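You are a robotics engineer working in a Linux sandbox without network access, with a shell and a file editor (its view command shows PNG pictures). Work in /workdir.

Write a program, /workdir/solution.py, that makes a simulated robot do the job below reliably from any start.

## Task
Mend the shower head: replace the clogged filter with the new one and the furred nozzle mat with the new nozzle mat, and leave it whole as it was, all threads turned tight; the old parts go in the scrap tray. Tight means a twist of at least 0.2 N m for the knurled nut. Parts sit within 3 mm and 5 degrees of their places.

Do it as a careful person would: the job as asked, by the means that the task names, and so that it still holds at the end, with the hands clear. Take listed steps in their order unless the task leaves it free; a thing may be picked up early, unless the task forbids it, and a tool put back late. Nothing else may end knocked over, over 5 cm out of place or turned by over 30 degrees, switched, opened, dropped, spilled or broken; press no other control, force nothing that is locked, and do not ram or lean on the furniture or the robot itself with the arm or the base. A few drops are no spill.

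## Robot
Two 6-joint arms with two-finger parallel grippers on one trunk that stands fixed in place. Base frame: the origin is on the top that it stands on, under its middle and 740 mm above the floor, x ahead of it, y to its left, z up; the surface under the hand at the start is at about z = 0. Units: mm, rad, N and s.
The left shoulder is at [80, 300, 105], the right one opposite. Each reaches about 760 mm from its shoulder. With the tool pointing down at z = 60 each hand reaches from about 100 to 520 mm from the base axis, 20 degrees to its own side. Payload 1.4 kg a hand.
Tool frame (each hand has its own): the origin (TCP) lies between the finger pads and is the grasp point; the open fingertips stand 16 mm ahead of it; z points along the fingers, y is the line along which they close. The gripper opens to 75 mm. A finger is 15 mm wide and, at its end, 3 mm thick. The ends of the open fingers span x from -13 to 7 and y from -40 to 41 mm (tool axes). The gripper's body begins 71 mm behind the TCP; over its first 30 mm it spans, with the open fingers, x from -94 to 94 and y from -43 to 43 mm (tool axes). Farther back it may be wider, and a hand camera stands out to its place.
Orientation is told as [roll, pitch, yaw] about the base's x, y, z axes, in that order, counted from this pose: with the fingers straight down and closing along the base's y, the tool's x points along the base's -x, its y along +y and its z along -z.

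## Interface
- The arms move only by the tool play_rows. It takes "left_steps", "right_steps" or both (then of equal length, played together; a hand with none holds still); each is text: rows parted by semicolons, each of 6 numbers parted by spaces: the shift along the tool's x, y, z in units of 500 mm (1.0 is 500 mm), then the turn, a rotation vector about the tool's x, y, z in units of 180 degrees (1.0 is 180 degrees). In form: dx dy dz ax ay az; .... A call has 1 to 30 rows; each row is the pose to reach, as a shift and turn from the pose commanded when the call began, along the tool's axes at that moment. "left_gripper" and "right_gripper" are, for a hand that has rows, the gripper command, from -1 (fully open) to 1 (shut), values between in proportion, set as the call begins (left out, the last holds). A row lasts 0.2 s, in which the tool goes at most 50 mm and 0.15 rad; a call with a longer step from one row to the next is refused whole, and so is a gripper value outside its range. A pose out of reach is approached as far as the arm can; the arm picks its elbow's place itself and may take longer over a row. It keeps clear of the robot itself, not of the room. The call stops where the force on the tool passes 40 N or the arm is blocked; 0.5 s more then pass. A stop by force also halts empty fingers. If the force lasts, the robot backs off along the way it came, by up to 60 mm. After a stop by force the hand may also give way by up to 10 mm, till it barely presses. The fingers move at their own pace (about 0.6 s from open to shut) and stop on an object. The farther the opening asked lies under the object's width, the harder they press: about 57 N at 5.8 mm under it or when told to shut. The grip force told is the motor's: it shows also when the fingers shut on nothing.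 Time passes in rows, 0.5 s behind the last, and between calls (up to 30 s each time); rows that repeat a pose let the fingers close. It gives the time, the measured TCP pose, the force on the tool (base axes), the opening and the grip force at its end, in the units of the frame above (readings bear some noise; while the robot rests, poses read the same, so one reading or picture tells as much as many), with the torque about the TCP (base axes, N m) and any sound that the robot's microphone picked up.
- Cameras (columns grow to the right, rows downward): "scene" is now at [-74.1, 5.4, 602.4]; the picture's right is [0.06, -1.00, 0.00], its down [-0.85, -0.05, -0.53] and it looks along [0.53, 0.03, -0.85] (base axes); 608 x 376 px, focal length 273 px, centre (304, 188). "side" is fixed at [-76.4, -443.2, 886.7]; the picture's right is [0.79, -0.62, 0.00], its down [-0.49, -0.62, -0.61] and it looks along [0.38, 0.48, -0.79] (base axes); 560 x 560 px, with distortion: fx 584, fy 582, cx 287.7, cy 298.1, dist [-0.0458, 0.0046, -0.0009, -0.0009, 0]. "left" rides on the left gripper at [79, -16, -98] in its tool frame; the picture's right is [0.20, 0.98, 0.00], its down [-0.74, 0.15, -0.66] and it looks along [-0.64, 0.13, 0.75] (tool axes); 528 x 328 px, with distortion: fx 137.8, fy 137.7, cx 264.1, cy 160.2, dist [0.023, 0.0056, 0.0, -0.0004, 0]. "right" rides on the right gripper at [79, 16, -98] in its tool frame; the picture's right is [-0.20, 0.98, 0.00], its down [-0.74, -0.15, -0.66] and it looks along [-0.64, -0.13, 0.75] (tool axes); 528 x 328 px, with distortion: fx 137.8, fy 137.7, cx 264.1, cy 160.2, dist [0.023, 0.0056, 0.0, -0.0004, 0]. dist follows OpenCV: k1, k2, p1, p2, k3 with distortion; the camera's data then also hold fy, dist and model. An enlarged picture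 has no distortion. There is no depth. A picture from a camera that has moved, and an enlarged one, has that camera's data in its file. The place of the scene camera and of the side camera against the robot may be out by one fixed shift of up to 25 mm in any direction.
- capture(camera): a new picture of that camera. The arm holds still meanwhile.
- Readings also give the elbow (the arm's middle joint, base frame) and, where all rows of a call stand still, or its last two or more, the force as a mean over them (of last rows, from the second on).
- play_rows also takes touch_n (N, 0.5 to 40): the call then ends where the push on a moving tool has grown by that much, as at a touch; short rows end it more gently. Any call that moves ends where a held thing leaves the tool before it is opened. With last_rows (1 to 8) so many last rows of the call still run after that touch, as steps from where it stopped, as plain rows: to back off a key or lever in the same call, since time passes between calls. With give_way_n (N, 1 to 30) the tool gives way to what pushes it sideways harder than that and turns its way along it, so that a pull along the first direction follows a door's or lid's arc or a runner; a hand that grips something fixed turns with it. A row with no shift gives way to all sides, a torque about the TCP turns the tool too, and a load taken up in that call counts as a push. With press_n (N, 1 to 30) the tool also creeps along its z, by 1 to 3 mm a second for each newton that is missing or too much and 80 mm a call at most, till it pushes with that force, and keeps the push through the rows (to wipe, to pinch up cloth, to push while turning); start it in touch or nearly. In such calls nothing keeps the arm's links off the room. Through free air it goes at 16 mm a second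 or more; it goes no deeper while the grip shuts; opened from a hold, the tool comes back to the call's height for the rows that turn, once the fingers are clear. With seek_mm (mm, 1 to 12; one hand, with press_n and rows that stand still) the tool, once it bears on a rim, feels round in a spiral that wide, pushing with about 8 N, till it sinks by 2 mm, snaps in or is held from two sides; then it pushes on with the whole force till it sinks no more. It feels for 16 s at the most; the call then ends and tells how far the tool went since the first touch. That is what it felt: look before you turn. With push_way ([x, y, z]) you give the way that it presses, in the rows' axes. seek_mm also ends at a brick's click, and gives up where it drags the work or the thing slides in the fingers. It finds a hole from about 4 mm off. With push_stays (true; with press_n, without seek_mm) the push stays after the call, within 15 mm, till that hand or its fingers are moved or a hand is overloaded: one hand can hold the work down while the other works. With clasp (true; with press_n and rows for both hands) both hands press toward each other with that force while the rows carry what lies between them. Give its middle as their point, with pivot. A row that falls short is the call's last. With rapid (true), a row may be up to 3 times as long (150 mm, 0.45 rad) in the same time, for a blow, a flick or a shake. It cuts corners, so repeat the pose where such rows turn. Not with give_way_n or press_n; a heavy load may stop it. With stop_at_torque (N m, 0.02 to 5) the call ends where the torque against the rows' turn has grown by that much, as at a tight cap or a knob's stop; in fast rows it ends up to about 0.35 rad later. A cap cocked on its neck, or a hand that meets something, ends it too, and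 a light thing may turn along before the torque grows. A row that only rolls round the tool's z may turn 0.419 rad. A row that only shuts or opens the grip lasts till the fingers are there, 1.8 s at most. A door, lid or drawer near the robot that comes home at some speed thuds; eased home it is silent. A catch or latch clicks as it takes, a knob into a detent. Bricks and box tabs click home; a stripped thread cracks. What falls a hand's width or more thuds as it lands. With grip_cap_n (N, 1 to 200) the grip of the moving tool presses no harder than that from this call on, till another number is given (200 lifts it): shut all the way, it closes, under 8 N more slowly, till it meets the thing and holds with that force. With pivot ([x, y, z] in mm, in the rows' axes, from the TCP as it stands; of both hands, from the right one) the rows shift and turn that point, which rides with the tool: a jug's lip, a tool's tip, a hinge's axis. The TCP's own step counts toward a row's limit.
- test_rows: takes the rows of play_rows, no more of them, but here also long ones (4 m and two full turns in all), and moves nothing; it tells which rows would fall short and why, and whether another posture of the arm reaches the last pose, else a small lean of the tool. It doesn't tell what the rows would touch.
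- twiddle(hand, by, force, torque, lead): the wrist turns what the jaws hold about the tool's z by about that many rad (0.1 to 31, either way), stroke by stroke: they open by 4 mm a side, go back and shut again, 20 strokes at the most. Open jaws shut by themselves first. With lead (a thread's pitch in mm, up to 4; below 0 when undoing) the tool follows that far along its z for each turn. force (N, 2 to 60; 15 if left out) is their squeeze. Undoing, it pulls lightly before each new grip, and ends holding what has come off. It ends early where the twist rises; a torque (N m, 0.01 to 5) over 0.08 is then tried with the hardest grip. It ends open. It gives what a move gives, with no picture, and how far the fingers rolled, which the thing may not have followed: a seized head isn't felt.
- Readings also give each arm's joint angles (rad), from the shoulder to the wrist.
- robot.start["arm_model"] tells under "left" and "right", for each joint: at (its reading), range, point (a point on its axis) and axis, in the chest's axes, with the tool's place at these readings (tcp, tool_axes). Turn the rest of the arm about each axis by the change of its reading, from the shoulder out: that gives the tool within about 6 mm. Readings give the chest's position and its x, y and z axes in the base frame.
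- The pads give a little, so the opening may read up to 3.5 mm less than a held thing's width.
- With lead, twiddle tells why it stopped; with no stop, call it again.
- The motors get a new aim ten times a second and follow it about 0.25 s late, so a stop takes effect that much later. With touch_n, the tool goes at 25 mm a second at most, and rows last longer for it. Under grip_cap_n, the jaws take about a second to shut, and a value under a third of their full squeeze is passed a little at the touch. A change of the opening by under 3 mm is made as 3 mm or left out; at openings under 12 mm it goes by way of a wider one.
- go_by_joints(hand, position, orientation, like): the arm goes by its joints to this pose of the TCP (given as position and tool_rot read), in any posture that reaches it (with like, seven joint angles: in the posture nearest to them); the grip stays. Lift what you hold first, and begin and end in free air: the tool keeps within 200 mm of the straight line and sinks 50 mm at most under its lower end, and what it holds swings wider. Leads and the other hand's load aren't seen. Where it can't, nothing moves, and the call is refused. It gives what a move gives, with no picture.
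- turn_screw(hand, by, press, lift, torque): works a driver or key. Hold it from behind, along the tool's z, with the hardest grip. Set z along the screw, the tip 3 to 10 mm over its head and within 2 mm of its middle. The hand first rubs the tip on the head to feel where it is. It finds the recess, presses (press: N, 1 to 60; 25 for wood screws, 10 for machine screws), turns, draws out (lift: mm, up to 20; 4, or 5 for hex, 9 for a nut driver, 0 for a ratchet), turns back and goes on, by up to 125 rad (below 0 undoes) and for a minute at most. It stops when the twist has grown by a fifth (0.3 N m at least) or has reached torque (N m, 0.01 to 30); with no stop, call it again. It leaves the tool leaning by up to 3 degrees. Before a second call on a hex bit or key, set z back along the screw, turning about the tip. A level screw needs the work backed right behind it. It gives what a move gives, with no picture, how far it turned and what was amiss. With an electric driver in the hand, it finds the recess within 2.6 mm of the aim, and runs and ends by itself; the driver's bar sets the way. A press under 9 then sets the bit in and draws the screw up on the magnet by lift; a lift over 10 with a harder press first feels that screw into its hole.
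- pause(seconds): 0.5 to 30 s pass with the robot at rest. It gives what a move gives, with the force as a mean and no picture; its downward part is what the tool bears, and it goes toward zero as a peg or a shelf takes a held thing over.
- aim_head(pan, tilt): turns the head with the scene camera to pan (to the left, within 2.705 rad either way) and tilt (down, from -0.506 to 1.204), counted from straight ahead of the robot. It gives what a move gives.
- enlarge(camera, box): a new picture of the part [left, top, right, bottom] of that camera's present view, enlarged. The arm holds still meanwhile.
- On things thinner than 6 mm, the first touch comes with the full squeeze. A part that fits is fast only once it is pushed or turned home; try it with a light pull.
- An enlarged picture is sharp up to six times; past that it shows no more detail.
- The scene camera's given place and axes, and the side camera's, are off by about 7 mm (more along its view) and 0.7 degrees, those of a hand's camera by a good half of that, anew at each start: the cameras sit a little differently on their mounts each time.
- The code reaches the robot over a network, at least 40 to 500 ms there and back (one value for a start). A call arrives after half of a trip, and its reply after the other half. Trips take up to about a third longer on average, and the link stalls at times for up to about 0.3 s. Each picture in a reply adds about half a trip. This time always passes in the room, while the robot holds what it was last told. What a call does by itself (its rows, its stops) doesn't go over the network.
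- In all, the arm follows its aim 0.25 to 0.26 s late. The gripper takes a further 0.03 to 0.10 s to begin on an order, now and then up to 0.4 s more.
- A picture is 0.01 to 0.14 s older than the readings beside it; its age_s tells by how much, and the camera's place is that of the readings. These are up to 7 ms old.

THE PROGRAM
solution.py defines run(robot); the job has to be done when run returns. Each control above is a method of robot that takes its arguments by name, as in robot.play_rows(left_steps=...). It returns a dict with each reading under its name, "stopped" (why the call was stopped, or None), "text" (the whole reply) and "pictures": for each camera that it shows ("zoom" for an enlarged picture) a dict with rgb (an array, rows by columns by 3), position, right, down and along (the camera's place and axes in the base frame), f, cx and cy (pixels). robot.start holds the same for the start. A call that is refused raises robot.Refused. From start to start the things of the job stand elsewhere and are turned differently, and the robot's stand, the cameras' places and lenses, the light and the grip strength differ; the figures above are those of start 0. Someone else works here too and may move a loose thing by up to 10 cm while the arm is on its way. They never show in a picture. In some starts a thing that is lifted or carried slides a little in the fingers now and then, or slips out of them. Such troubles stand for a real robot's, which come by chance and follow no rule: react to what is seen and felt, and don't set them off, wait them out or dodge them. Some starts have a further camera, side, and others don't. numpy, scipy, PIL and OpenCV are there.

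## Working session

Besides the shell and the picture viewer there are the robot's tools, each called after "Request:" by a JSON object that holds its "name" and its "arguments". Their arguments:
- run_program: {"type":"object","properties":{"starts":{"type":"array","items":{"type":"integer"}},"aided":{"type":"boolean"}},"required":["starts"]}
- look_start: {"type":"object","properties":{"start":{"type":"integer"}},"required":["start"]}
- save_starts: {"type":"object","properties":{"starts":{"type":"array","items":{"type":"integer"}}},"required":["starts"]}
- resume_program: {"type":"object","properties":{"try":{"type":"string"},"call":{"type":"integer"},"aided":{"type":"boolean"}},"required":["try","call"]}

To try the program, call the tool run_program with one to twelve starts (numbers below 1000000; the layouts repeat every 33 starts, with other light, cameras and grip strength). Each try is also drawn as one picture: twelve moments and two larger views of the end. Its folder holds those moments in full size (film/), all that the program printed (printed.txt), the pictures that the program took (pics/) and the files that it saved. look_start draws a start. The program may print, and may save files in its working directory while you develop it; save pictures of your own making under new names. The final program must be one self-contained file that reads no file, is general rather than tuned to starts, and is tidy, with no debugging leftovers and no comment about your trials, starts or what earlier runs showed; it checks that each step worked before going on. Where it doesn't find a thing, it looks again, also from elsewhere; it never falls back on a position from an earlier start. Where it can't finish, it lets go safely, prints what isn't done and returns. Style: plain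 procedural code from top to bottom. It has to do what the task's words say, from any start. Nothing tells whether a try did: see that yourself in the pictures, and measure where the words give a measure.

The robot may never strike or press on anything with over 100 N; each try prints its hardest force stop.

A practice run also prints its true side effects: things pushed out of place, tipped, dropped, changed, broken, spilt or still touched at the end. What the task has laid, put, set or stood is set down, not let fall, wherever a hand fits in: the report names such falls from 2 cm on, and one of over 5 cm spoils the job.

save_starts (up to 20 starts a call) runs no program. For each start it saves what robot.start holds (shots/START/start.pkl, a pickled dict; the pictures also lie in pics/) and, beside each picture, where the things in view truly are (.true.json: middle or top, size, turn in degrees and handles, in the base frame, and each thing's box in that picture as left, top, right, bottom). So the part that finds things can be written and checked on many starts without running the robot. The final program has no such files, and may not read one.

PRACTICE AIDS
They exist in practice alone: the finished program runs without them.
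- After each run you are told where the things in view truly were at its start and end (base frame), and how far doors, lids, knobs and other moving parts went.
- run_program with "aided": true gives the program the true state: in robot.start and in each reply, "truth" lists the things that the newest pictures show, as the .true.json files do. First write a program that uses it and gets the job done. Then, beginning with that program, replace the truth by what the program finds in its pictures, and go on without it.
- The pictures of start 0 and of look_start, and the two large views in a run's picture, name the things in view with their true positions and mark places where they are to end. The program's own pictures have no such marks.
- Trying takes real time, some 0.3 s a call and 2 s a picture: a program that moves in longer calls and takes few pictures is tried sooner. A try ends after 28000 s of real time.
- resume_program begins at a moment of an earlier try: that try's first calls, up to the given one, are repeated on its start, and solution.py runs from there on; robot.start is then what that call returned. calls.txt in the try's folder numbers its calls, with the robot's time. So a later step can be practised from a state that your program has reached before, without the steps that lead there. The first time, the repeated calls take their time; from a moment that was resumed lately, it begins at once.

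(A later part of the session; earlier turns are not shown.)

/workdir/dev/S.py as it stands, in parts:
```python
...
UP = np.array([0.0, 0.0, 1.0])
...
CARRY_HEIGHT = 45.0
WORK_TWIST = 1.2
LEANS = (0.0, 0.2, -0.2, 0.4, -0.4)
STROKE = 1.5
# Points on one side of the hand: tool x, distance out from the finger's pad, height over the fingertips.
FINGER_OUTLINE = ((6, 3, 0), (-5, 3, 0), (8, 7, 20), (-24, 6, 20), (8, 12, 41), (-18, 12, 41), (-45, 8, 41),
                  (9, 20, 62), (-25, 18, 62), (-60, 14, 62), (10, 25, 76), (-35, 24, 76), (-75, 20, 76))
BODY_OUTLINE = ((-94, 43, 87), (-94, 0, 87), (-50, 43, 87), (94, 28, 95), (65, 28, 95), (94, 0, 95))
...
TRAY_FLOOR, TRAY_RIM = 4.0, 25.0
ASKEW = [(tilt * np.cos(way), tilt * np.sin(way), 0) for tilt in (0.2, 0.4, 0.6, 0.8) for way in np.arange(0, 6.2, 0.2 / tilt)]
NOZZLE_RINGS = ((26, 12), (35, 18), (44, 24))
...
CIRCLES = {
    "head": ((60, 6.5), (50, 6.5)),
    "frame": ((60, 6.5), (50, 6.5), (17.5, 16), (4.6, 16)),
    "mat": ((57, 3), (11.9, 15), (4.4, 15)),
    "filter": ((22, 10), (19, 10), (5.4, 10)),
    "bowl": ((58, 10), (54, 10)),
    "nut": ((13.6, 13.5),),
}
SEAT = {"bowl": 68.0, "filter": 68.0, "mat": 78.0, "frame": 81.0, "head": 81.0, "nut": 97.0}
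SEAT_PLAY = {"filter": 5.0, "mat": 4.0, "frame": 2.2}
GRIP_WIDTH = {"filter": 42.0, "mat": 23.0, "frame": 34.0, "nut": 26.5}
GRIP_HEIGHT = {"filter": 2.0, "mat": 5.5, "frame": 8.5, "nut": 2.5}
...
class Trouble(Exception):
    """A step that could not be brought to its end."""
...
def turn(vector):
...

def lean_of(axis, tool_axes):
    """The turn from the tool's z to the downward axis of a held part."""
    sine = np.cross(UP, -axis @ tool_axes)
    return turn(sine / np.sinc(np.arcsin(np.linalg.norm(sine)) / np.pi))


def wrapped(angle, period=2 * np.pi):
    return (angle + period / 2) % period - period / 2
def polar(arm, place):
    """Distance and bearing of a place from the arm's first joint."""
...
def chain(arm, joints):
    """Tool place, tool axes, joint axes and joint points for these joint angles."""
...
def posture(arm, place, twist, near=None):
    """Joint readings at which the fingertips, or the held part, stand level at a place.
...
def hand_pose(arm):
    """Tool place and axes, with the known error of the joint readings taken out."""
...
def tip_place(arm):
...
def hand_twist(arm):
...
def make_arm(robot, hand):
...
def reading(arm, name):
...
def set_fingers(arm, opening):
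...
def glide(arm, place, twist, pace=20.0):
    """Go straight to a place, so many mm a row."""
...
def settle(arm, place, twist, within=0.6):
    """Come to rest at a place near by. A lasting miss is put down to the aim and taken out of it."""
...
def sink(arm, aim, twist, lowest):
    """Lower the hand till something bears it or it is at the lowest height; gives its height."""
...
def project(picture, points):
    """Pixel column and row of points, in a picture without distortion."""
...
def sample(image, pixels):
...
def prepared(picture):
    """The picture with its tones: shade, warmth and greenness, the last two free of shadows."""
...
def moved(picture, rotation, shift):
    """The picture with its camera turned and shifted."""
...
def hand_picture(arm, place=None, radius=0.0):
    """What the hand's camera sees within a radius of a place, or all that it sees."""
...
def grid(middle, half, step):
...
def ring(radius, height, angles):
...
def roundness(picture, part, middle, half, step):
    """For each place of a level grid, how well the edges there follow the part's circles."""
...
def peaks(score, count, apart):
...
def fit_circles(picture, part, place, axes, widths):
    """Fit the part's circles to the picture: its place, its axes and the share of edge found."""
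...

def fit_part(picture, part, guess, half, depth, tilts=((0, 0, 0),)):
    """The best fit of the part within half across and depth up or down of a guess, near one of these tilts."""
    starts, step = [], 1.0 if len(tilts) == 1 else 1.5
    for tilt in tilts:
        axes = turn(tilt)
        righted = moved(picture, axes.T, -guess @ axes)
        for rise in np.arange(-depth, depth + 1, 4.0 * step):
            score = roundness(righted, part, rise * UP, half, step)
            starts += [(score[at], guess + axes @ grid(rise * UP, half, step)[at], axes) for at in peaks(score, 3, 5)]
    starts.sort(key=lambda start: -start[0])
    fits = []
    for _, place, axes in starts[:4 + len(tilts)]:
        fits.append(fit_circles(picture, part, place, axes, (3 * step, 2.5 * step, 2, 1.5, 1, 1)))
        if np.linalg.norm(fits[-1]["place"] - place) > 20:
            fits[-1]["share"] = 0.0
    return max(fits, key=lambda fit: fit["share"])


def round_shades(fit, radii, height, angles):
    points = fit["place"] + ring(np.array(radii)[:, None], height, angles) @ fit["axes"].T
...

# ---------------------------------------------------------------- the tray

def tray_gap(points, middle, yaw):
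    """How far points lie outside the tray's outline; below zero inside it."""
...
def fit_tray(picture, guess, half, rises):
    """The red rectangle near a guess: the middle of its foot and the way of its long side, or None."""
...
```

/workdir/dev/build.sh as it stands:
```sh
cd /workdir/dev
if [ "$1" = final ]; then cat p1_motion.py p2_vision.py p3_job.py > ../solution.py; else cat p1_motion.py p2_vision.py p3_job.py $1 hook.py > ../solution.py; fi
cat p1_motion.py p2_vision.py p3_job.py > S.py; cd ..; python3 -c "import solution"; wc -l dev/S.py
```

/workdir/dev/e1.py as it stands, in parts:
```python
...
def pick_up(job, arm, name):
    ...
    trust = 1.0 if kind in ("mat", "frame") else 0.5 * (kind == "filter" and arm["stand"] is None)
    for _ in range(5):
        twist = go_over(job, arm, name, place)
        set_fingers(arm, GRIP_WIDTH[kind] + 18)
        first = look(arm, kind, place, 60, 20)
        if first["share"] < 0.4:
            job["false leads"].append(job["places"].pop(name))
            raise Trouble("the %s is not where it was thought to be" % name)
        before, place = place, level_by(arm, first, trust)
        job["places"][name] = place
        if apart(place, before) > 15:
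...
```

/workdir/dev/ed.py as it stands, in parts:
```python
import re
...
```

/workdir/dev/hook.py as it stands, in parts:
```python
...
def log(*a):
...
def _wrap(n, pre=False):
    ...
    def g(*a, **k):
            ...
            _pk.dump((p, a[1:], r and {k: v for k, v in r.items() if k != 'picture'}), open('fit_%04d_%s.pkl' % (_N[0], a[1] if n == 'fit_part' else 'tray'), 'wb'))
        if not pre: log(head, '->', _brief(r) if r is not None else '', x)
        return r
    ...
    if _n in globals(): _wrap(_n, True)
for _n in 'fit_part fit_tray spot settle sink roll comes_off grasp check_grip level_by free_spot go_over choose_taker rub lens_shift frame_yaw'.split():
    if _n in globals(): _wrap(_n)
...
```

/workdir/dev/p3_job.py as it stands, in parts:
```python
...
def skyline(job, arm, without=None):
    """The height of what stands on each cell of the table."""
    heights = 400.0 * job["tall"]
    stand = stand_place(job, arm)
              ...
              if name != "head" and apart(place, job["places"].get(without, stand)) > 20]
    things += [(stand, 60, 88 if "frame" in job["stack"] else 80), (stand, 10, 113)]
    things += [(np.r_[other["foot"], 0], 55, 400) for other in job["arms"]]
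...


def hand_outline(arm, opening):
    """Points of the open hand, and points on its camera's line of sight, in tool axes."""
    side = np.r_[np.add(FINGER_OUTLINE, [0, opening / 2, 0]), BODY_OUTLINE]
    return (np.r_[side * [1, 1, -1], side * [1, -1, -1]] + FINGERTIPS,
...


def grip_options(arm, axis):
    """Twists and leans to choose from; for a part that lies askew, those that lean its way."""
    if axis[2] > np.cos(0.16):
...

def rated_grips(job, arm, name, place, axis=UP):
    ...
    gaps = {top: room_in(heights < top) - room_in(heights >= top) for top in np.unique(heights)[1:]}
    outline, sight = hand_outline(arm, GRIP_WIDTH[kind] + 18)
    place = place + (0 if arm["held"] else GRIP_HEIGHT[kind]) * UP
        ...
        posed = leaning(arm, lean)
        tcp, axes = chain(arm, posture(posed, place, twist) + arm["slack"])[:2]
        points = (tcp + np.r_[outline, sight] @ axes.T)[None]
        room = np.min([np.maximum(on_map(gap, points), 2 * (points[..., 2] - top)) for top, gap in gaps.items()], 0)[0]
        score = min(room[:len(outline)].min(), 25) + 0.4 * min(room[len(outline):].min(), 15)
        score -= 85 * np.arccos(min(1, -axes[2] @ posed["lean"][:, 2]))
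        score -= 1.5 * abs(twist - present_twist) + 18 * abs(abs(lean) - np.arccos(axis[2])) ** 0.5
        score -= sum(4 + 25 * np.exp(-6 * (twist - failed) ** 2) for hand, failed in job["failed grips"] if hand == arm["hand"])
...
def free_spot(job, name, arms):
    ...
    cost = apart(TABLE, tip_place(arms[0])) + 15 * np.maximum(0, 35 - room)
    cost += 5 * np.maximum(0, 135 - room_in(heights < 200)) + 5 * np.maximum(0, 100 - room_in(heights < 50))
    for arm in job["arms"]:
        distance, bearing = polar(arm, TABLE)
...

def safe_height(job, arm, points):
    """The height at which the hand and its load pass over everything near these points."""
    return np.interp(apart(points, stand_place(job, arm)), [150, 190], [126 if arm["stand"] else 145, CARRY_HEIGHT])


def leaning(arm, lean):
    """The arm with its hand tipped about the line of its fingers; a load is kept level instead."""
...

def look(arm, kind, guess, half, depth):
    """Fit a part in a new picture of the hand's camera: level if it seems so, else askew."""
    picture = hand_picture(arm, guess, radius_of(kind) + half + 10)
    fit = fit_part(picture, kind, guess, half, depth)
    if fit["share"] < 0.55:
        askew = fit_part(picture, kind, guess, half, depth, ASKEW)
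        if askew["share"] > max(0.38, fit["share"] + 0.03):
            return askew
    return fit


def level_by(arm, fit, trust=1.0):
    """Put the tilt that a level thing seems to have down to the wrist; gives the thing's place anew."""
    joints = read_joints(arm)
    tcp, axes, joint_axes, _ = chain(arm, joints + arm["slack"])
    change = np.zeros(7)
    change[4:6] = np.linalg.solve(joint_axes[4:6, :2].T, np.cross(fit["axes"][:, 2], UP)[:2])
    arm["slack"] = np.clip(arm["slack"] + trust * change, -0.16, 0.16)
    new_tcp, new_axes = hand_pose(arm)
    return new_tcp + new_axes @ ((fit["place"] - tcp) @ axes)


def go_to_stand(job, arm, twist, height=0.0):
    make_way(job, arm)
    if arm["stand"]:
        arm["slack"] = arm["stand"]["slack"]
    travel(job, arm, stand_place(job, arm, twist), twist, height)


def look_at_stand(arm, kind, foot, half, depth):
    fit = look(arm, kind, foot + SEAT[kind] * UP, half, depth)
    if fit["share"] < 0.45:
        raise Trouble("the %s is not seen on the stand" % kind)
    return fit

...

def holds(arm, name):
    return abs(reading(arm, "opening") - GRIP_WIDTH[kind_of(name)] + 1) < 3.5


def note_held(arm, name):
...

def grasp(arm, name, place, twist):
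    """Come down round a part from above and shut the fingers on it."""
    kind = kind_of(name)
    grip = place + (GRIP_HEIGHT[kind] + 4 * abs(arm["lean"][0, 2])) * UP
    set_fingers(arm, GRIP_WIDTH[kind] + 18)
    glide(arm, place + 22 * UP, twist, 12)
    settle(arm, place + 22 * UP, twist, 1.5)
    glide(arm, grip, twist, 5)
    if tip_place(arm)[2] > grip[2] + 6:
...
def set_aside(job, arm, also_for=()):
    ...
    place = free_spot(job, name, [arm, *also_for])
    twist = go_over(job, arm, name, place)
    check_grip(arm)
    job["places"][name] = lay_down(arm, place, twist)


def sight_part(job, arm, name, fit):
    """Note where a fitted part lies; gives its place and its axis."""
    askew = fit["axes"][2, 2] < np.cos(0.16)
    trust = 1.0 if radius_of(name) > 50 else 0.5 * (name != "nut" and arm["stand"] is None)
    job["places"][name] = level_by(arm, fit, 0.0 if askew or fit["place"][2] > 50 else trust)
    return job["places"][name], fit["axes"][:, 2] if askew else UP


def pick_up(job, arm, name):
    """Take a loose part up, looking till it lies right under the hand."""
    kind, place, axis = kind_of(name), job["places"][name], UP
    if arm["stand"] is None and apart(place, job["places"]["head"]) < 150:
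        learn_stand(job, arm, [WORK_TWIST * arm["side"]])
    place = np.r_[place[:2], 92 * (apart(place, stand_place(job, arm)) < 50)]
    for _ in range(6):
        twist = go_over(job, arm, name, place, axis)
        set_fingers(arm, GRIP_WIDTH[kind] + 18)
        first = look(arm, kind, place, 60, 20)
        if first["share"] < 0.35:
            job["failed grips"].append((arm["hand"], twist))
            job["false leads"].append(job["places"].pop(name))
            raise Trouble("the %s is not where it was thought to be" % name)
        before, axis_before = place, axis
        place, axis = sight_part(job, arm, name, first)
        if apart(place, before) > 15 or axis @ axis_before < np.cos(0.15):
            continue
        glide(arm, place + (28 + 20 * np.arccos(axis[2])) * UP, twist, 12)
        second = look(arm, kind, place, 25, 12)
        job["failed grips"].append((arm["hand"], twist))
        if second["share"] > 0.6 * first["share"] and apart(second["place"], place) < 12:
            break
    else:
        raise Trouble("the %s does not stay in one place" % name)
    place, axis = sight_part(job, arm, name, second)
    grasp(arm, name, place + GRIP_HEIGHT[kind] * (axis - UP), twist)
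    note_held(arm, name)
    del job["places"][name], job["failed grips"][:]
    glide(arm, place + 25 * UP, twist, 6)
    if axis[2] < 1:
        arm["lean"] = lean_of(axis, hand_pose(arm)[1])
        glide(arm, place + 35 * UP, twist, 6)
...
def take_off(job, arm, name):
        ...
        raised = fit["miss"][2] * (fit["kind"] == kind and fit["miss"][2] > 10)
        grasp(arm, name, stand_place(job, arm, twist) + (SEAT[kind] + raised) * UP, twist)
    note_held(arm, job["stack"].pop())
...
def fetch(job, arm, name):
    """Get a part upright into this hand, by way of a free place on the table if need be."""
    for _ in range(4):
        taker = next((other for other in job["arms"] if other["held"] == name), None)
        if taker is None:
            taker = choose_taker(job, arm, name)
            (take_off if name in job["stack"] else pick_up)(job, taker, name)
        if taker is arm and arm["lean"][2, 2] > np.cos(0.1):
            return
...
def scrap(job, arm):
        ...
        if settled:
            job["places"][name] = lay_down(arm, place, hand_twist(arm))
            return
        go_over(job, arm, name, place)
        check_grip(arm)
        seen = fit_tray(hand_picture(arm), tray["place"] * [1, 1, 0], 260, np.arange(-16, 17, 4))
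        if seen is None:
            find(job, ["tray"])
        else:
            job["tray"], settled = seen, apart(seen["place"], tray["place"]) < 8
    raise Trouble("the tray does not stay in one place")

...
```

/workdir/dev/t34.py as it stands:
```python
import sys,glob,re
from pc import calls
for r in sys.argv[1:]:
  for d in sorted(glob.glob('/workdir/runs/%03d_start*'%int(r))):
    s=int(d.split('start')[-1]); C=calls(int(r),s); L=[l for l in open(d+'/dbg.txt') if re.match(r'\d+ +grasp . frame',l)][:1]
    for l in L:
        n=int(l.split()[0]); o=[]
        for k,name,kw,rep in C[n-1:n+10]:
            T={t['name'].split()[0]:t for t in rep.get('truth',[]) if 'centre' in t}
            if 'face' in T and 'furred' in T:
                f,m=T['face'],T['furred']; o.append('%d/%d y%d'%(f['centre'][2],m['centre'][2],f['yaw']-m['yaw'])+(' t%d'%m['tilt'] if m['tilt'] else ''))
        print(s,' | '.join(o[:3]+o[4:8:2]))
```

View /workdir/pics/m.png

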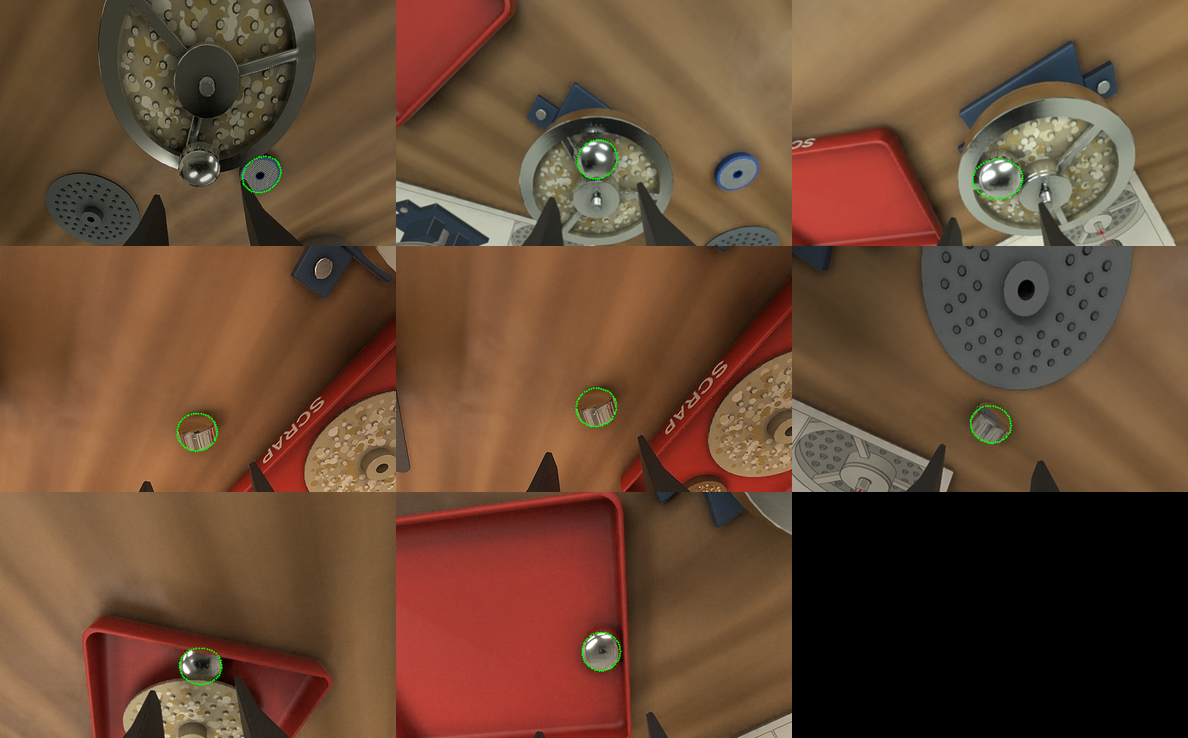

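```bash
cd /workdir/dev && cat > t35.py <<'E'
import S,pc,numpy as np,glob,cv2
L=[]
for s,lo,hi in ((14,570,760),(27,149,165)):
    for f in sorted(glob.glob('/workdir/runs/024_start%d/fit_*_nut.pkl'%s)):
        n=int(f.split('fit_')[1][:4])
        if not lo<=n<=hi: continue
        p,a,r=pc.fitfile(f)
        if a[2]>30: continue
        u=S.project(p,r['place']+[0,0,13]).astype(int); k=int(22*p['f']/np.linalg.norm(r['place']-p['position']))
        im=p['rgb'][max(0,u[1]-k):u[1]+k,max(0,u[0]-k):u[0]+k]
        if im.size: im=cv2.resize(im,(200,200),interpolation=cv2.INTER_CUBIC); cv2.putText(im,'%d:%d'%(s,n),(2,12),0,.4,(255,255,0)); L.append(im)
pc.mont(L[:8]+L[-4:],cols=6)
E
python3 t35.py
```

```text
(no output)
```

View /workdir/pics/m.png

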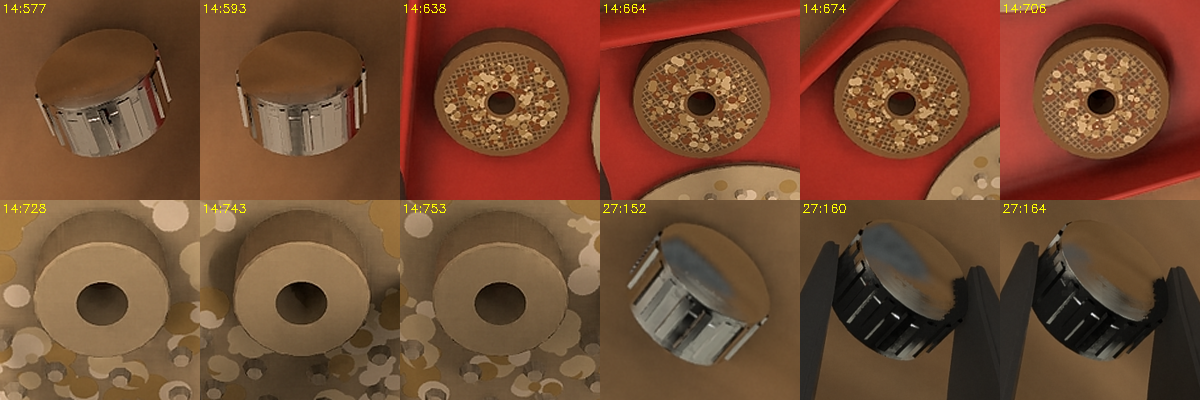

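```bash
cd /workdir/dev && cp -r p1_motion.py p2_vision.py p3_job.py bak1/ && cat > t36.py <<'E'
import S,pc,numpy as np,glob,cv2,time
np.set_printoptions(precision=2,suppress=True)
S.CIRCLES['lying']=((13,0.3),(13,13.5))
T=[(1.5*np.cos(w),1.5*np.sin(w),0) for w in np.arange(0,3.1,np.pi/10)]
def crop(p,r,txt):
    im=pc.drawn(p,[r['kind']],r); c=r['place']+7*r['axes'][:,2]
    u=S.project(p,c).astype(int); k=int(24*p['f']/np.linalg.norm(c-p['position']))
    im=im[max(0,u[1]-k):u[1]+k,max(0,u[0]-k):u[0]+k]
    im=cv2.resize(im,(170,170),interpolation=cv2.INTER_CUBIC); cv2.putText(im,txt,(2,12),0,.4,(255,255,0)); return im
if __name__=='__main__':
  L=[]
  for run,s,n in ((24,14,571),(24,14,577),(24,14,593),(24,27,150),(24,27,152),(24,27,160),(24,11,138),(24,11,142),(23,21,136),(23,21,142),(23,24,444),(24,30,484)):
    p,a,r=pc.fits(run,s,n); P=S.prepared(p); t=time.time()
    f=S.fit_part(P,'lying',r['place']*[1,1,1],20,20,T)
    print(s,n,round(r['share'],2),round(f['share'],2),f['place']+7*f['axes'][:,2],f['axes'][:,2],round(time.time()-t,1)); L.append(crop(p,f,'%d:%d %.2f'%(s,n,f['share'])))
  pc.mont(L,cols=6)
E
python3 t36.py
```

```text
14 571 0.63 0.66 [ 250.52 -273.63   20.64] [ 0.59 -0.81 -0.07] 0.6
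14 577 0.63 0.71 [ 250.35 -274.32   17.4 ] [ 0.58 -0.8  -0.1 ] 0.6
14 593 0.64 0.56 [ 249.37 -275.33   17.89] [ 0.31 -0.95 -0.06] 0.6
27 150 0.62 0.47 [325.77 245.19   5.25] [ 1.   -0.    0.05] 0.6
27 152 0.67 0.49 [327.55 247.29   4.08] [ 1.   -0.    0.07] 0.6
27 160 0.59 0.5 [322.65 244.8   30.62] [ 1.    0.   -0.01] 0.6
11 138 0.85 0.53 [ 352.41 -266.3    70.98] [ 0.   -0.99  0.11] 0.6
11 142 0.56 0.59 [ 355.74 -258.94   89.99] [0.81 0.59 0.02] 0.6
21 136 0.95 0.45 [ 358.08 -195.39    2.08] [-0.   -0.99  0.17] 0.6
21 142 1.0 0.45 [ 362.65 -188.73   -5.12] [ 0.59  0.81 -0.01] 0.6
24 444 1.0 0.42 [231.97  39.33 -13.43] [1.   0.   0.05] 0.6
30 484 0.63 0.56 [ 361.08 -457.46   -7.87] [0.59 0.81 0.06] 0.6
```

View /workdir/pics/m.png

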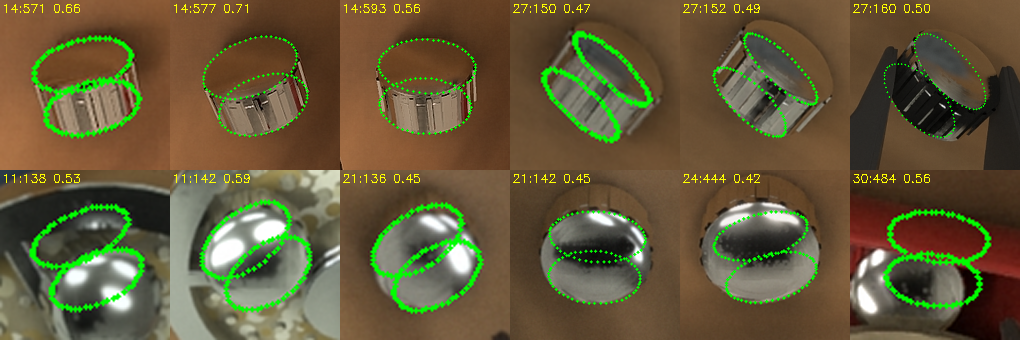

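```bash
cd /workdir/dev && cat > t37.py <<'E'
import S,pc,numpy as np,glob,cv2,time
from S import *
np.set_printoptions(precision=2,suppress=True)
def knurl(picture, guess):
    points = grid(guess + 23 * UP, 22, 0.25)
    shade = cv2.GaussianBlur(sample(picture["tones"], project(picture, points))[..., 0], (0, 0), 1)
    slope = np.nan_to_num(np.gradient(shade, axis=1) + 1j * np.gradient(shade, axis=0))
    ribs = slope ** 2 / (np.abs(slope) ** 2 + 0.01 ** 2)
    disc = np.abs(grid(0, 7, 0.25) @ [1, 1j, 0]) < 7
    ribs = fftconvolve(ribs, disc / disc.sum(), "same")
    best = ribs.flat[np.abs(ribs).argmax()]
    band = (ribs / best).real > 0.6
    return points[band].mean(0), np.angle(ribs[band].sum()) / 2 + np.pi / 2, abs(best)
if __name__=='__main__':
  L=[]
  for run,s,n in ((24,14,571),(24,14,577),(24,14,593),(24,27,150),(24,27,152),(24,27,160),(24,11,138),(24,11,142),(23,21,136),(23,21,142),(23,24,444),(24,30,484)):
    p,a,r=pc.fits(run,s,n); P=S.prepared(p); z=85 if s==11 else 22 if n==160 else 0
    c=r['place']+13.5*UP; d=c-p['position']; c=c+d*(z+13-c[2])/d[2]
    c,w,q=knurl(P,c-13*UP); print(s,n,round(r['share'],2),round(q,2),c,np.degrees(w).round())
    im=p['rgb'].copy(); cv2.line(im,*project(p,c+ring(np.array([-7,7]),0,w)).astype(int).tolist(),(0,255,0),1)
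    u=S.project(p,c).astype(int); k=int(24*p['f']/np.linalg.norm(c-p['position'])); L.append(cv2.resize(im[max(0,u[1]-k):u[1]+k,max(0,u[0]-k):u[0]+k],(150,150)))
  pc.mont(L,cols=6)
E
python3 t37.py
```

```text
14 571 0.63 0.4 [ 254.69 -277.19   23.  ] 125.0
14 577 0.63 0.35 [ 259.68 -271.13   23.  ] 123.0
14 593 0.64 0.36 [ 253.76 -277.69   23.  ] 114.0
27 150 0.62 0.35 [320.41 240.28  23.  ] 7.0
27 152 0.67 0.36 [321.05 240.71  23.  ] 8.0
27 160 0.59 0.33 [304.75 253.99  45.  ] 53.0
11 138 0.85 0.4 [ 350.79 -259.21  108.  ] 162.0
11 142 0.56 0.47 [ 339.81 -263.81  108.  ] 169.0
21 136 0.95 0.35 [ 364.35 -210.83   23.  ] 65.0
21 142 1.0 0.4 [ 352.44 -205.09   23.  ] 149.0
24 444 1.0 0.52 [206.09  44.15  23.  ] 80.0
30 484 0.63 0.36 [ 363.37 -455.04   23.  ] 129.0
```

View /workdir/pics/m.png

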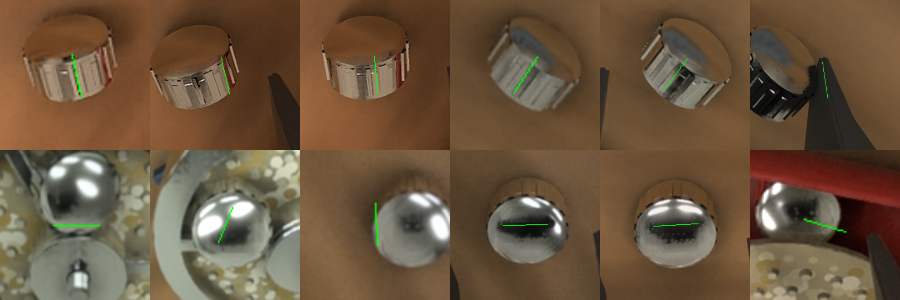

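```bash
cd /workdir/dev && python3 - <<'E'
s=open('t37.py').read()
a=s.index('def knurl'); b=s.index("if __name__")
s=s[:a]+'''import sys
EPS,SG,RR=map(float,sys.argv[1:4])
def knurl(picture, guess):
    points = grid(guess + 23 * UP, 24, 0.25)
    shade = sample(picture["tones"], project(picture, points))[..., 0]
    fine = np.nan_to_num(shade - cv2.GaussianBlur(shade, (0, 0), SG))
    slope = np.gradient(fine, axis=1) + 1j * np.gradient(fine, axis=0)
    disc = np.abs(grid(0, RR, 0.25) @ [1, 1j, 0]) < RR
    box = np.ones((5, 5)) / 25
    ribs = fftconvolve(slope ** 2, box, "same") / (fftconvolve(np.abs(slope) ** 2, box, "same") + EPS ** 2)
    ribs = fftconvolve(ribs, disc / disc.sum(), "same")
    best = ribs.flat[np.abs(ribs).argmax()]
    band = (ribs / best).real > 0.6
    return points[band].mean(0), np.angle(ribs[band].sum()) / 2 + np.pi / 2, abs(best)
'''+s[b:].replace("print(s,n,round(r['share'],2),round(q,2),c,np.degrees(w).round())","print('%.2f/%d'%(q,np.degrees(w)),end=' ')")
open('t37.py','w').write(s)
E
for a in "0.002 2 7" "0.008 2 7" "0.004 1.2 7" "0.004 2 7"; do python3 t37.py $a; echo; done
```

```text
0.58/126 0.56/125 0.49/116 0.54/10 0.60/10 0.63/53 0.51/83 0.59/166 0.43/101 0.43/70 0.43/122 0.43/52 
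0.45/126 0.47/123 0.40/116 0.28/10 0.50/10 0.53/21 0.38/83 0.43/166 0.26/106 0.34/107 0.32/117 0.32/47 
0.45/126 0.48/125 0.40/117 0.25/14 0.53/11 0.54/23 0.33/80 0.42/166 0.23/110 0.33/103 0.34/120 0.32/45 
0.53/126 0.52/124 0.45/116 0.42/10 0.57/10 0.58/22 0.47/83 0.53/165 0.36/104 0.38/105 0.39/121 0.38/50 
```

View /workdir/pics/m.png

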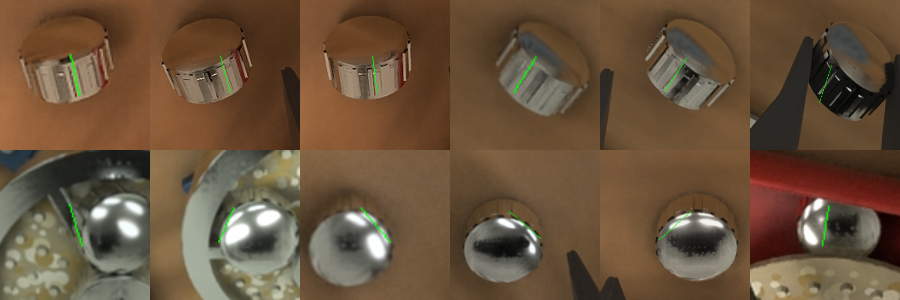

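```bash
cd /workdir/dev && python3 - <<'E'
import glob,re,collections,numpy as np
D=collections.defaultdict(list)
for f in glob.glob('/workdir/runs/02[034]_start*/dbg.txt'):
    for l in open(f):
        m=re.search(r'(grasp . (?:\w+ )?(\w+) \[|roll).* o([\d.]+) g',l)
        if m and float(m[3])<45: D[m[2] or 'roll'].append(float(m[3]))
for k,v in D.items(): v=sorted(v); print(k,len(v),v[:5],v[-5:])
E
grep -h -A1 'torque' ../runs/023_start{12,13,17}/dbg.txt | grep -v TRUTH | cut -c1-170 | head -12; grep -h TEXT ../runs/02[34]_start*/dbg.txt | cut -d' ' -f2- | cut -c1-60 | sort | uniq -c
```

```text
roll 643 [25.4, 25.4, 25.4, 25.4, 25.4] [26.0, 26.0, 26.0, 26.0, 26.0]
nut 28 [24.2, 25.5, 25.5, 25.5, 25.5] [25.9, 26.0, 26.0, 28.1, 28.8]
frame 52 [32.5, 32.5, 32.6, 32.6, 32.6] [34.9, 35.0, 35.0, 35.1, 35.1]
mat 56 [21.2, 21.2, 21.2, 21.3, 21.4] [23.0, 23.0, 23.0, 23.0, 23.0]
filter 55 [39.7, 39.7, 39.8, 39.8, 39.8] [42.8, 42.8, 42.9, 43.0, 43.1]
462 STOPPED stopped in row 20 (right hand): the torque grew by the amount asked; the commanded pose is now the measured one
462   roll  R (1.50 -1.50) (99.50 99.50) TROUBLE the right arm came to a halt: stopped in row 20 (right hand): the torque grew by the amount asked; the commanded pose is 
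464   roll  R (-0.86 1.50) (99.82 99.50) ->  at[ 375.  -179.3   96.4] F[5. 4. 3.] Tz-0.05 o50.5 g0
--
468 STOPPED stopped in row 3 (right hand): the torque grew by the amount asked; the commanded pose is now the measured one
468   roll  R (1.50 -1.50) (99.50 99.50) TROUBLE the right arm came to a halt: stopped in row 3 (right hand): the torque grew by the amount asked; the commanded pose is n
--
469 STOPPED stopped in row 14 (right hand): the torque grew by the amount asked; the commanded pose is now the measured one
469   roll  R (1.50 -1.50) (99.50 99.50) TROUBLE the right arm came to a halt: stopped in row 14 (right hand): the torque grew by the amount asked; the commanded pose is 
--
474 STOPPED stopped in row 3 (right hand): the torque grew by the amount asked; the commanded pose is now the measured one
474   roll  R (1.50 -1.50) (99.50 99.50) TROUBLE the right arm came to a halt: stopped in row 3 (right hand): the torque grew by the amount asked; the commanded pose is n
      9 TEXT ['heard: thud']
      1 TEXT ['the left forearm leant on something, up to 14 N']
      1 TEXT ['the left forearm leant on something, up to 21 N']
      1 TEXT ['the left forearm leant on something, up to 4 N']
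```

```bash
cd /workdir/dev && cat > e6.py <<'E'
from ed import *
sub(M,'LEANS = (0.0, 0.2, -0.2, 0.4, -0.4)\n','LEANS = (0.0, 0.2, -0.2, 0.4, -0.4)\nMOST_LEAN = 0.62\n')
sub(M,'for tilt in (0.2, 0.4, 0.6, 0.8) for way','for tilt in np.arange(0.2, 1.1, 0.2) for way')
sub(M,'{"filter": 42.0, "mat": 23.0, "frame": 34.0, "nut": 26.5}','{"filter": 43.0, "mat": 23.0, "frame": 35.0, "nut": 26.5}')
sub(M,'''    "nut": ((13.6, 13.5),),
''','''    "nut": ((13.6, 13.5),),
    "bore": ((4.2, 0),),
''')
fn(M,'lean_of','''
def lean_of(axis, tool_axes):
    """The turn from the tool's z toward the downward axis of a held part, as far as the hand may lean."""
    down = -axis @ tool_axes
    way = np.arctan2(down[1], down[0])
    return turn(ring(min(np.arctan2(np.hypot(*down[:2]), down[2]), MOST_LEAN), 0, way + np.pi / 2))
''')
fn(V,'fit_part','''
def fit_part(picture, part, guess, half, depth, tilts=((0, 0, 0),)):
    """The best fit of the part within half across and depth up or down of a guess, near one of these tilts."""
    starts, step, radius = [], 1.0 if len(tilts) == 1 else 1.5, CIRCLES[part][0][0]
    for tilt in tilts:
        axes = turn(tilt)
        middle = guess + 0.8 * radius * np.hypot(*axes[:2, 2]) * UP
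        righted = moved(picture, axes.T, -middle @ axes)
        for rise in np.arange(-depth, depth + 1, 4.0 * step):
            score = roundness(righted, part, rise * UP, half, step)
            starts += [(score[at], middle + axes @ grid(rise * UP, half, step)[at], axes) for at in peaks(score, 3, 5)]
    starts.sort(key=lambda start: -start[0])
    fits = []
    for _, place, axes in starts[:min(4 + len(tilts), 40)]:
        fits.append(fit_circles(picture, part, place, axes, (3 * step, 2.5 * step, 2, 1.5, 1, 1)))
        if np.linalg.norm(fits[-1]["place"] - place) > min(20, 0.6 * radius):
            fits[-1]["share"] = 0.0
    return max(fits, key=lambda fit: fit["share"])
''')
sub(V,'''# ---------------------------------------------------------------- the tray
''','''def knurl(picture, guess):
    """The middle of a nut that lies on its side near a guess, and the way of its ribs toward the camera."""
    points = grid(guess + 10 * UP, 22, 0.25)
    shade = sample(picture["tones"], project(picture, points))[..., 0]
    fine = np.nan_to_num(shade - cv2.GaussianBlur(shade, (0, 0), 2))
    slope = np.gradient(fine, axis=1) + 1j * np.gradient(fine, axis=0)
    box, disc = np.ones((5, 5)) / 25, np.abs(grid(0, 7, 0.25) @ [1, 1j, 0]) < 7
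    ribs = fftconvolve(slope ** 2, box, "same") / (fftconvolve(np.abs(slope) ** 2, box, "same") + 0.004 ** 2)
    ribs = fftconvolve(ribs, disc, "same")
    band = (ribs / ribs.flat[np.abs(ribs).argmax()]).real > 0.5
    middle, way = points[band].mean(0) - 10 * UP, ring(1, 0, np.angle(-ribs[band].sum()) / 2)
    return middle, way * np.sign(way @ (picture["position"] - middle))


def shows_bore(picture, middle, normal):
    """Whether the nut's face with this middle and normal is the one with the hole."""
    axes = turn(np.cross(UP, normal) * np.pi / 2)
    return roundness(moved(picture, axes.T, -middle @ axes), "bore", np.zeros(3), 7, 0.4).max() > 0.5


# ---------------------------------------------------------------- the tray
''')
sub(J,'''    """The height of what stands on each cell of the table."""
    heights = 400.0 * job["tall"]''','''    """The height of what stands on each cell of the table; the leaflet leans back, so it rises in steps."""
    heights = 90 * np.ceil(np.minimum(room_in(job["tall"]) / 45, 3))''')
sub(J,'''(stand, 10, 113)]''','''(stand, 16, 110)]''')
fn(J,'grip_options','''
def grip_options(arm, place, axis):
    """Twists and leans to choose from; for a part that lies askew, those that lean its way."""
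    way, tilt = np.arctan2(axis[1], axis[0]) - polar(arm, place)[1], np.arccos(axis[2])
    if not 0 < tilt < 3:
        leans = (MOST_LEAN, -MOST_LEAN) if tilt else LEANS[:1] if arm["held"] else LEANS
        return [(twist, lean) for lean in leans for twist in np.linspace(-1.9, 1.9, 27)]
    options = [(wrapped(way + flip + swerve), -np.cos(flip) * min(tilt, MOST_LEAN) * share)
               for flip in (0, np.pi) for swerve in (0, -0.04 / tilt, 0.04 / tilt) for share in (1, 0.6, 0.2)]
    return [option for option in options if abs(option[0]) < 1.9]
''')
sub(J,'''def hand_outline(arm, opening):
    """Points of the open hand, and points on its camera's line of sight, in tool axes."""
    side = np.r_[np.add(FINGER_OUTLINE, [0, opening / 2, 0]), BODY_OUTLINE]''','''def hand_outline(arm, width):
    """Points of the hand as it shuts on this width, and points on its camera's line of sight, in tool axes."""
    side = np.vstack([np.add(FINGER_OUTLINE, [0, width / 2 + gap, 0]) for gap in (-1, 4, 9)] + [BODY_OUTLINE])''')
sub(J,'hand_outline(arm, GRIP_WIDTH[kind] + 18)','hand_outline(arm, GRIP_WIDTH[kind])')
sub(J,'grip_options(arm, axis):\n        posed','grip_options(arm, place, axis):\n        posed')
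sub(J,'''        tcp, axes = chain(arm, posture(posed, place, twist) + arm["slack"])[:2]
        points = (tcp + np.r_[outline, sight] @ axes.T)[None]
''','''        tcp, axes, joint_axes, joint_points = chain(arm, posture(posed, place, twist) + arm["slack"])
        wrist_motor = joint_points[5] + 68 * joint_axes[5] + 30 * axes[:, 2] + np.outer([-30, 30], joint_axes[4])
        points = np.r_[tcp + np.r_[sight, outline] @ axes.T, wrist_motor][None]
''')
sub(J,'min(room[:len(outline)].min(), 25) + 0.4 * min(room[len(outline):].min(), 15)','min(room[len(sight):].min(), 25) + 0.4 * min(room[:len(sight)].min(), 15)')
sub(J,'18 * abs(abs(lean) - np.arccos(axis[2])) ** 0.5','18 * abs(abs(lean) - min(np.arccos(axis[2]), MOST_LEAN)) ** 0.5')
sub(J,'''    cost += 5 * np.maximum(0, 135 - room_in(heights < 200)) + 5 * np.maximum(0, 100 - room_in(heights < 50))
''','''    for clear, wanted in ((~job["tall"], 160), (heights < 200, 135), (heights < 50, 100)):
        cost += 4 * np.maximum(0, wanted - room_in(clear))
''')
fn(J,'safe_height','''
def safe_height(job, arm, points):
    """The height at which the hand, its load and its wrist pass over everything near these points."""
    over_stand = np.interp(apart(points, stand_place(job, arm)), [150, 190], [126 if arm["stand"] else 145, CARRY_HEIGHT])
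    return np.maximum(over_stand, np.interp(on_map(room_in(~job["tall"]), points[None])[0], [170, 220], [140, 0]))
''')
fn(J,'look','''
def look(arm, kind, guess, half, depth):
    """Fit a part in a new picture of the hand's camera: level if it seems so, else askew."""
    picture = hand_picture(arm, guess, radius_of(kind) + half + 10)
    fit = fit_part(picture, kind, guess, half, depth)
    if fit["share"] < 0.55 and kind in SEAT_PLAY:
        askew = fit_part(picture, kind, guess, half, 1.5 * depth + 12, ASKEW)
        if askew["share"] > max(0.38, fit["share"] + 0.03):
            return askew
    return fit


def look_around(job, arm, kind, place):
    """Fit a loose part near a place, on the table or on top of the shower head."""
    stand, depth = stand_place(job, arm, hand_twist(arm)), 8 if kind == "nut" else 20
    fit = look(arm, kind, np.r_[place[:2], 4], 60, depth)
    if apart(place, stand) < 75:
        on_top = look(arm, kind, stand + 88 * UP, 55, depth)
        seated = apart(on_top["place"], stand) < 12 and on_top["place"][2] - stand[2] < 90
        if on_top["share"] > fit["share"] and apart(on_top["place"], stand) < 62 and not seated:
            return on_top
    return fit


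def sight_tray(job, arm):
    """Measure the tray anew; tells whether it is where it was thought to be."""
    before = job["tray"]["place"]
    seen = fit_tray(hand_picture(arm), before * [1, 1, 0], 260, np.arange(-16, 17, 4))
    if seen is None:
        find(job, ["tray"])
        return False
    job["tray"] = seen
    return apart(seen["place"], before) < 8
''')
fn(J,'holds','''
def holds(arm, name):
    return -4.5 < reading(arm, "opening") - GRIP_WIDTH[kind_of(name)] < 1.5
''')
fn(J,'sight_part','''
def sight_part(job, arm, name, fit):
    """Note where a fitted part lies; gives its place and its axis."""
    askew = fit["axes"][2, 2] < np.cos(0.16) and name != "nut"
    trust = 1.0 if radius_of(name) > 50 else 0.5 * (name != "nut" and arm["stand"] is None)
    job["places"][name] = level_by(arm, fit, 0.0 if askew or fit["place"][2] > 50 else trust)
    return job["places"][name], fit["axes"][:, 2] if askew else UP


def close_in(job, arm, name):
    """Bring the open hand over a loose part, looking till it lies right under it; gives the twist and the last fit."""
    kind, place, axis, misses = kind_of(name), job["places"][name], UP, 0
    place = np.r_[place[:2], 88 * (apart(place, stand_place(job, arm)) < 60)]
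    for _ in range(8):
        twist = go_over(job, arm, name, place, axis)
        set_fingers(arm, GRIP_WIDTH[kind] + 18)
        first = look_around(job, arm, kind, place)
        if first["share"] < 0.35 + 0.15 * (kind == "nut"):
            job["failed grips"].append((arm["hand"], twist))
            misses += 1
            if misses < 3:
                continue
            job["false leads"].append(job["places"].pop(name))
            raise Trouble("the %s is not where it was thought to be" % name)
        before, axis_before = place, axis
        place, axis = sight_part(job, arm, name, first)
        by_tray = tray_gap(place, job["tray"]["place"], job["tray"]["yaw"]) < 40
        if apart(place, before) > 12 or axis @ axis_before < np.cos(0.15) or by_tray and not sight_tray(job, arm):
            continue
        glide(arm, place + (28 + 20 * np.arccos(axis[2])) * UP, twist, 12)
        second = look(arm, kind, place, 25, 8 if kind == "nut" else 12)
        job["failed grips"].append((arm["hand"], twist))
        if second["share"] > 0.6 * first["share"] and apart(second["place"], place) < 12:
            return twist, second
    raise Trouble("the %s does not stay in one place" % name)


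def grasp_tumbled_nut(job, arm, fit):
    """Grip a nut that lies on its cap or on its side with a leaning hand; gives the twist and the nut's axis."""
    middle, axis = fit["place"] + 13.5 * UP, -UP
    if fit["share"] < 0.8:
        sight = middle - fit["picture"]["position"]
        middle, way = knurl(fit["picture"], middle + sight * (13 - middle[2]) / sight[2])
        travel(job, arm, middle, wrapped(np.arctan2(way[1], way[0]) - polar(arm, middle)[1], np.pi))
        picture = hand_picture(arm, middle, 35)
        middle, way = knurl(picture, middle)
        axis = -way if shows_bore(picture, middle + 7 * way, way) else way
    place = middle * [1, 1, 0]
    twist = go_over(job, arm, "nut", place, axis)
    place = place + 7 * hand_pose(arm)[1][:, 2] * [1, 1, 0]
    set_fingers(arm, 54)
    glide(arm, place + 32 * UP, twist, 10)
    settle(arm, place + 32 * UP, twist, 1.5)
    glide(arm, place + (sink(arm, place + 30 * UP, twist, -12) + 3) * UP, twist)
    set_fingers(arm, 0)
    if not holds(arm, "nut"):
        raise Trouble("the fingers did not get the nut")
    return twist, axis
''')
fn(J,'pick_up','''
def pick_up(job, arm, name):
    """Take a loose part up; tells whether it lay level, and so is fit to be used as it is held."""
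    kind = kind_of(name)
    if arm["stand"] is None and apart(job["places"][name], job["places"]["head"]) < 150:
        learn_stand(job, arm, [WORK_TWIST * arm["side"]])
    twist, fit = close_in(job, arm, name)
    place, axis = sight_part(job, arm, name, fit)
    on_table = place[2] < 50
    if kind == "nut" and on_table and (fit["share"] < 0.8 or shows_bore(fit["picture"], place + 13.5 * UP, UP)):
        twist, axis = grasp_tumbled_nut(job, arm, fit)
    else:
        grasp(arm, name, place + (GRIP_HEIGHT[kind] + 4) * axis + 4 * hand_pose(arm)[1][:, 2], twist)
    note_held(arm, name)
    del job["places"][name], job["failed grips"][:]
    glide(arm, tip_place(arm) + 22 * UP, twist, 6)
    if axis[2] < 1:
        lean = lean_of(axis, hand_pose(arm)[1])
        travel(job, arm, tip_place(arm), twist)
        arm["lean"] = lean
        glide(arm, tip_place(arm), twist)
    check_grip(arm)
    return on_table and axis[2] == 1
''')
sub(J,'''def grasp(arm, name, place, twist):
    """Come down round a part from above and shut the fingers on it."""
    kind = kind_of(name)
    grip = place + (GRIP_HEIGHT[kind] + 4 * abs(arm["lean"][0, 2])) * UP
    set_fingers(arm, GRIP_WIDTH[kind] + 18)
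    glide(arm, place + 22 * UP, twist, 12)
    settle(arm, place + 22 * UP, twist, 1.5)
''','''def grasp(arm, name, grip, twist):
    """Bring the fingertips down round a part to the place of the grip, and shut them."""
    grip = grip + 4 * abs(arm["lean"][0, 2]) * UP
    set_fingers(arm, GRIP_WIDTH[kind_of(name)] + 18)
    glide(arm, grip + 20 * UP, twist, 12)
    settle(arm, grip + 20 * UP, twist, 1.5)
''')
sub(J,'(SEAT[kind] + raised) * UP, twist)','(SEAT[kind] + raised + GRIP_HEIGHT[kind]) * UP, twist)')
sub(J,'''    for _ in range(4):
        taker = next((other for other in job["arms"] if other["held"] == name), None)
        if taker is None:
            taker = choose_taker(job, arm, name)
            (take_off if name in job["stack"] else pick_up)(job, taker, name)
        if taker is arm and arm["lean"][2, 2] > np.cos(0.1):''','''    for _ in range(5):
        taker, level = next((other for other in job["arms"] if other["held"] == name), None), True
        if taker is None:
            taker = choose_taker(job, arm, name)
            if name in job["stack"]:
                take_off(job, taker, name)
            else:
                level = pick_up(job, taker, name)
        if taker is arm and level and arm["lean"][2, 2] > np.cos(0.1):''')
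sub(J,'''            job["places"][name] = lay_down(arm, place, hand_twist(arm))
            return
        go_over(job, arm, name, place)
        check_grip(arm)
        seen = fit_tray(hand_picture(arm), tray["place"] * [1, 1, 0], 260, np.arange(-16, 17, 4))
        if seen is None:
            find(job, ["tray"])
        else:
            job["tray"], settled = seen, apart(seen["place"], tray["place"]) < 8
    raise Trouble("the tray does not stay in one place")''','''            break
        go_over(job, arm, name, place)
        check_grip(arm)
        settled = sight_tray(job, arm)
    place = job["places"][name] = lay_down(arm, place, hand_twist(arm))
    glide(arm, place + 60 * UP, hand_twist(arm))
    sight_tray(job, arm)
    if tray_gap(place, job["tray"]["place"], job["tray"]["yaw"]) > 5 - radius_of(name):
        raise Trouble("the %s does not lie in the tray" % name)''')
sub('hook.py',"rub lens_shift frame_yaw'","rub lens_shift frame_yaw knurl shows_bore grasp_tumbled_nut sight_tray'")
E
python3 e6.py; python3 - <<'E'
import pickle,numpy as np
m=pickle.load(open('../shots/0/start.pkl','rb'))['arm_model']
for h in ('left','right'): print(np.round(m[h]['axis'][4:],2).tolist(), np.round(m[h]['range'],2).tolist())
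E
```

```text
[[0.01, 1.0, 0.0], [1.0, -0.01, -0.02], [0.02, 0.0, 1.0]] [[-2.58, 3.02], [-1.54, 2.06], [0.0, 0.0], [0.03, 3.05], [-1.54, 1.54], [0.03, 3.11], [-2.06, 2.06]]
[[-0.01, 1.0, 0.0], [-1.0, -0.01, 0.03], [-0.03, 0.01, -1.0]] [[-2.58, 3.02], [-1.54, 2.06], [0.0, 0.0], [0.03, 3.05], [-1.54, 1.54], [0.03, 3.11], [-2.06, 2.06]]
```

```bash
cd /workdir/dev && python3 - <<'E'
from ed import *
sub(J,'68 * joint_axes[5]','68 * arm["side"] * joint_axes[5]')
sub('hook.py',"""        if not pre: log(head, '->'""","""        if n in ('knurl', 'shows_bore'):
            p = {k: v for k, v in a[0].items() if k != 'tones'}; p['rgb'] = cv2.imencode('.png', p['rgb'])[1]
            _pk.dump((p, a[1:], r), open('%s_%04d.pkl' % (n, _N[0]), 'wb'))
        if not pre: log(head, '->'""")
E
cat > x4.py <<'E'


# ---- experiment: tumble the nut and right it again
import random as _rd
def run(robot):
    global shows_bore
    job = {"robot": robot, "arms": [make_arm(robot, "left"), make_arm(robot, "right")],
           "stack": ["old filter", "old mat", "frame", "nut"], "places": {}, "false leads": [], "failed grips": [],
           "scene shift": np.zeros(3), "bare": np.zeros(TABLE.shape[:2], bool), "tall": np.zeros(TABLE.shape[:2], bool)}
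    prepare(job); move_part(job, "nut", set_aside); arm = job['main']; true = shows_bore
    def lie(*a):
        true(*a); return True if a[2][2] > .5 else not true(*a)
    for k, wrong in enumerate((1, 0, 1, 1, 0, 0, 1, 0, 0)):
        log('move_part ROUND', k, wrong); shows_bore = lie if wrong else true
        try:
            job['failed grips'] = [(arm['hand'], _rd.uniform(-2, 2)) for _ in range(4)]
            log('LEVEL', pick_up(job, arm, 'nut'))
            job['failed grips'] = [(arm['hand'], _rd.uniform(-2, 2)) for _ in range(4)]
            set_aside(job, arm)
            if k in (0, 3):
                p = job['places'].pop('nut')
                for n, picture in zip(range(9), views(job)):
                    spot(job, 'nut', picture); q = {k: v for k, v in picture.items() if k != 'tones'}; _pk.dump((q, p, dict(job['places'])), open('view_%04d.pkl' % _N[0], 'wb'))
                job['places']['nut'] = p
        except Trouble:
            recover(job, 'nut')
            if arm['held']: set_aside(job, arm)
            if 'nut' not in job['places']: return
E
sh build.sh x4.py
```

```text
1422 dev/S.py
```

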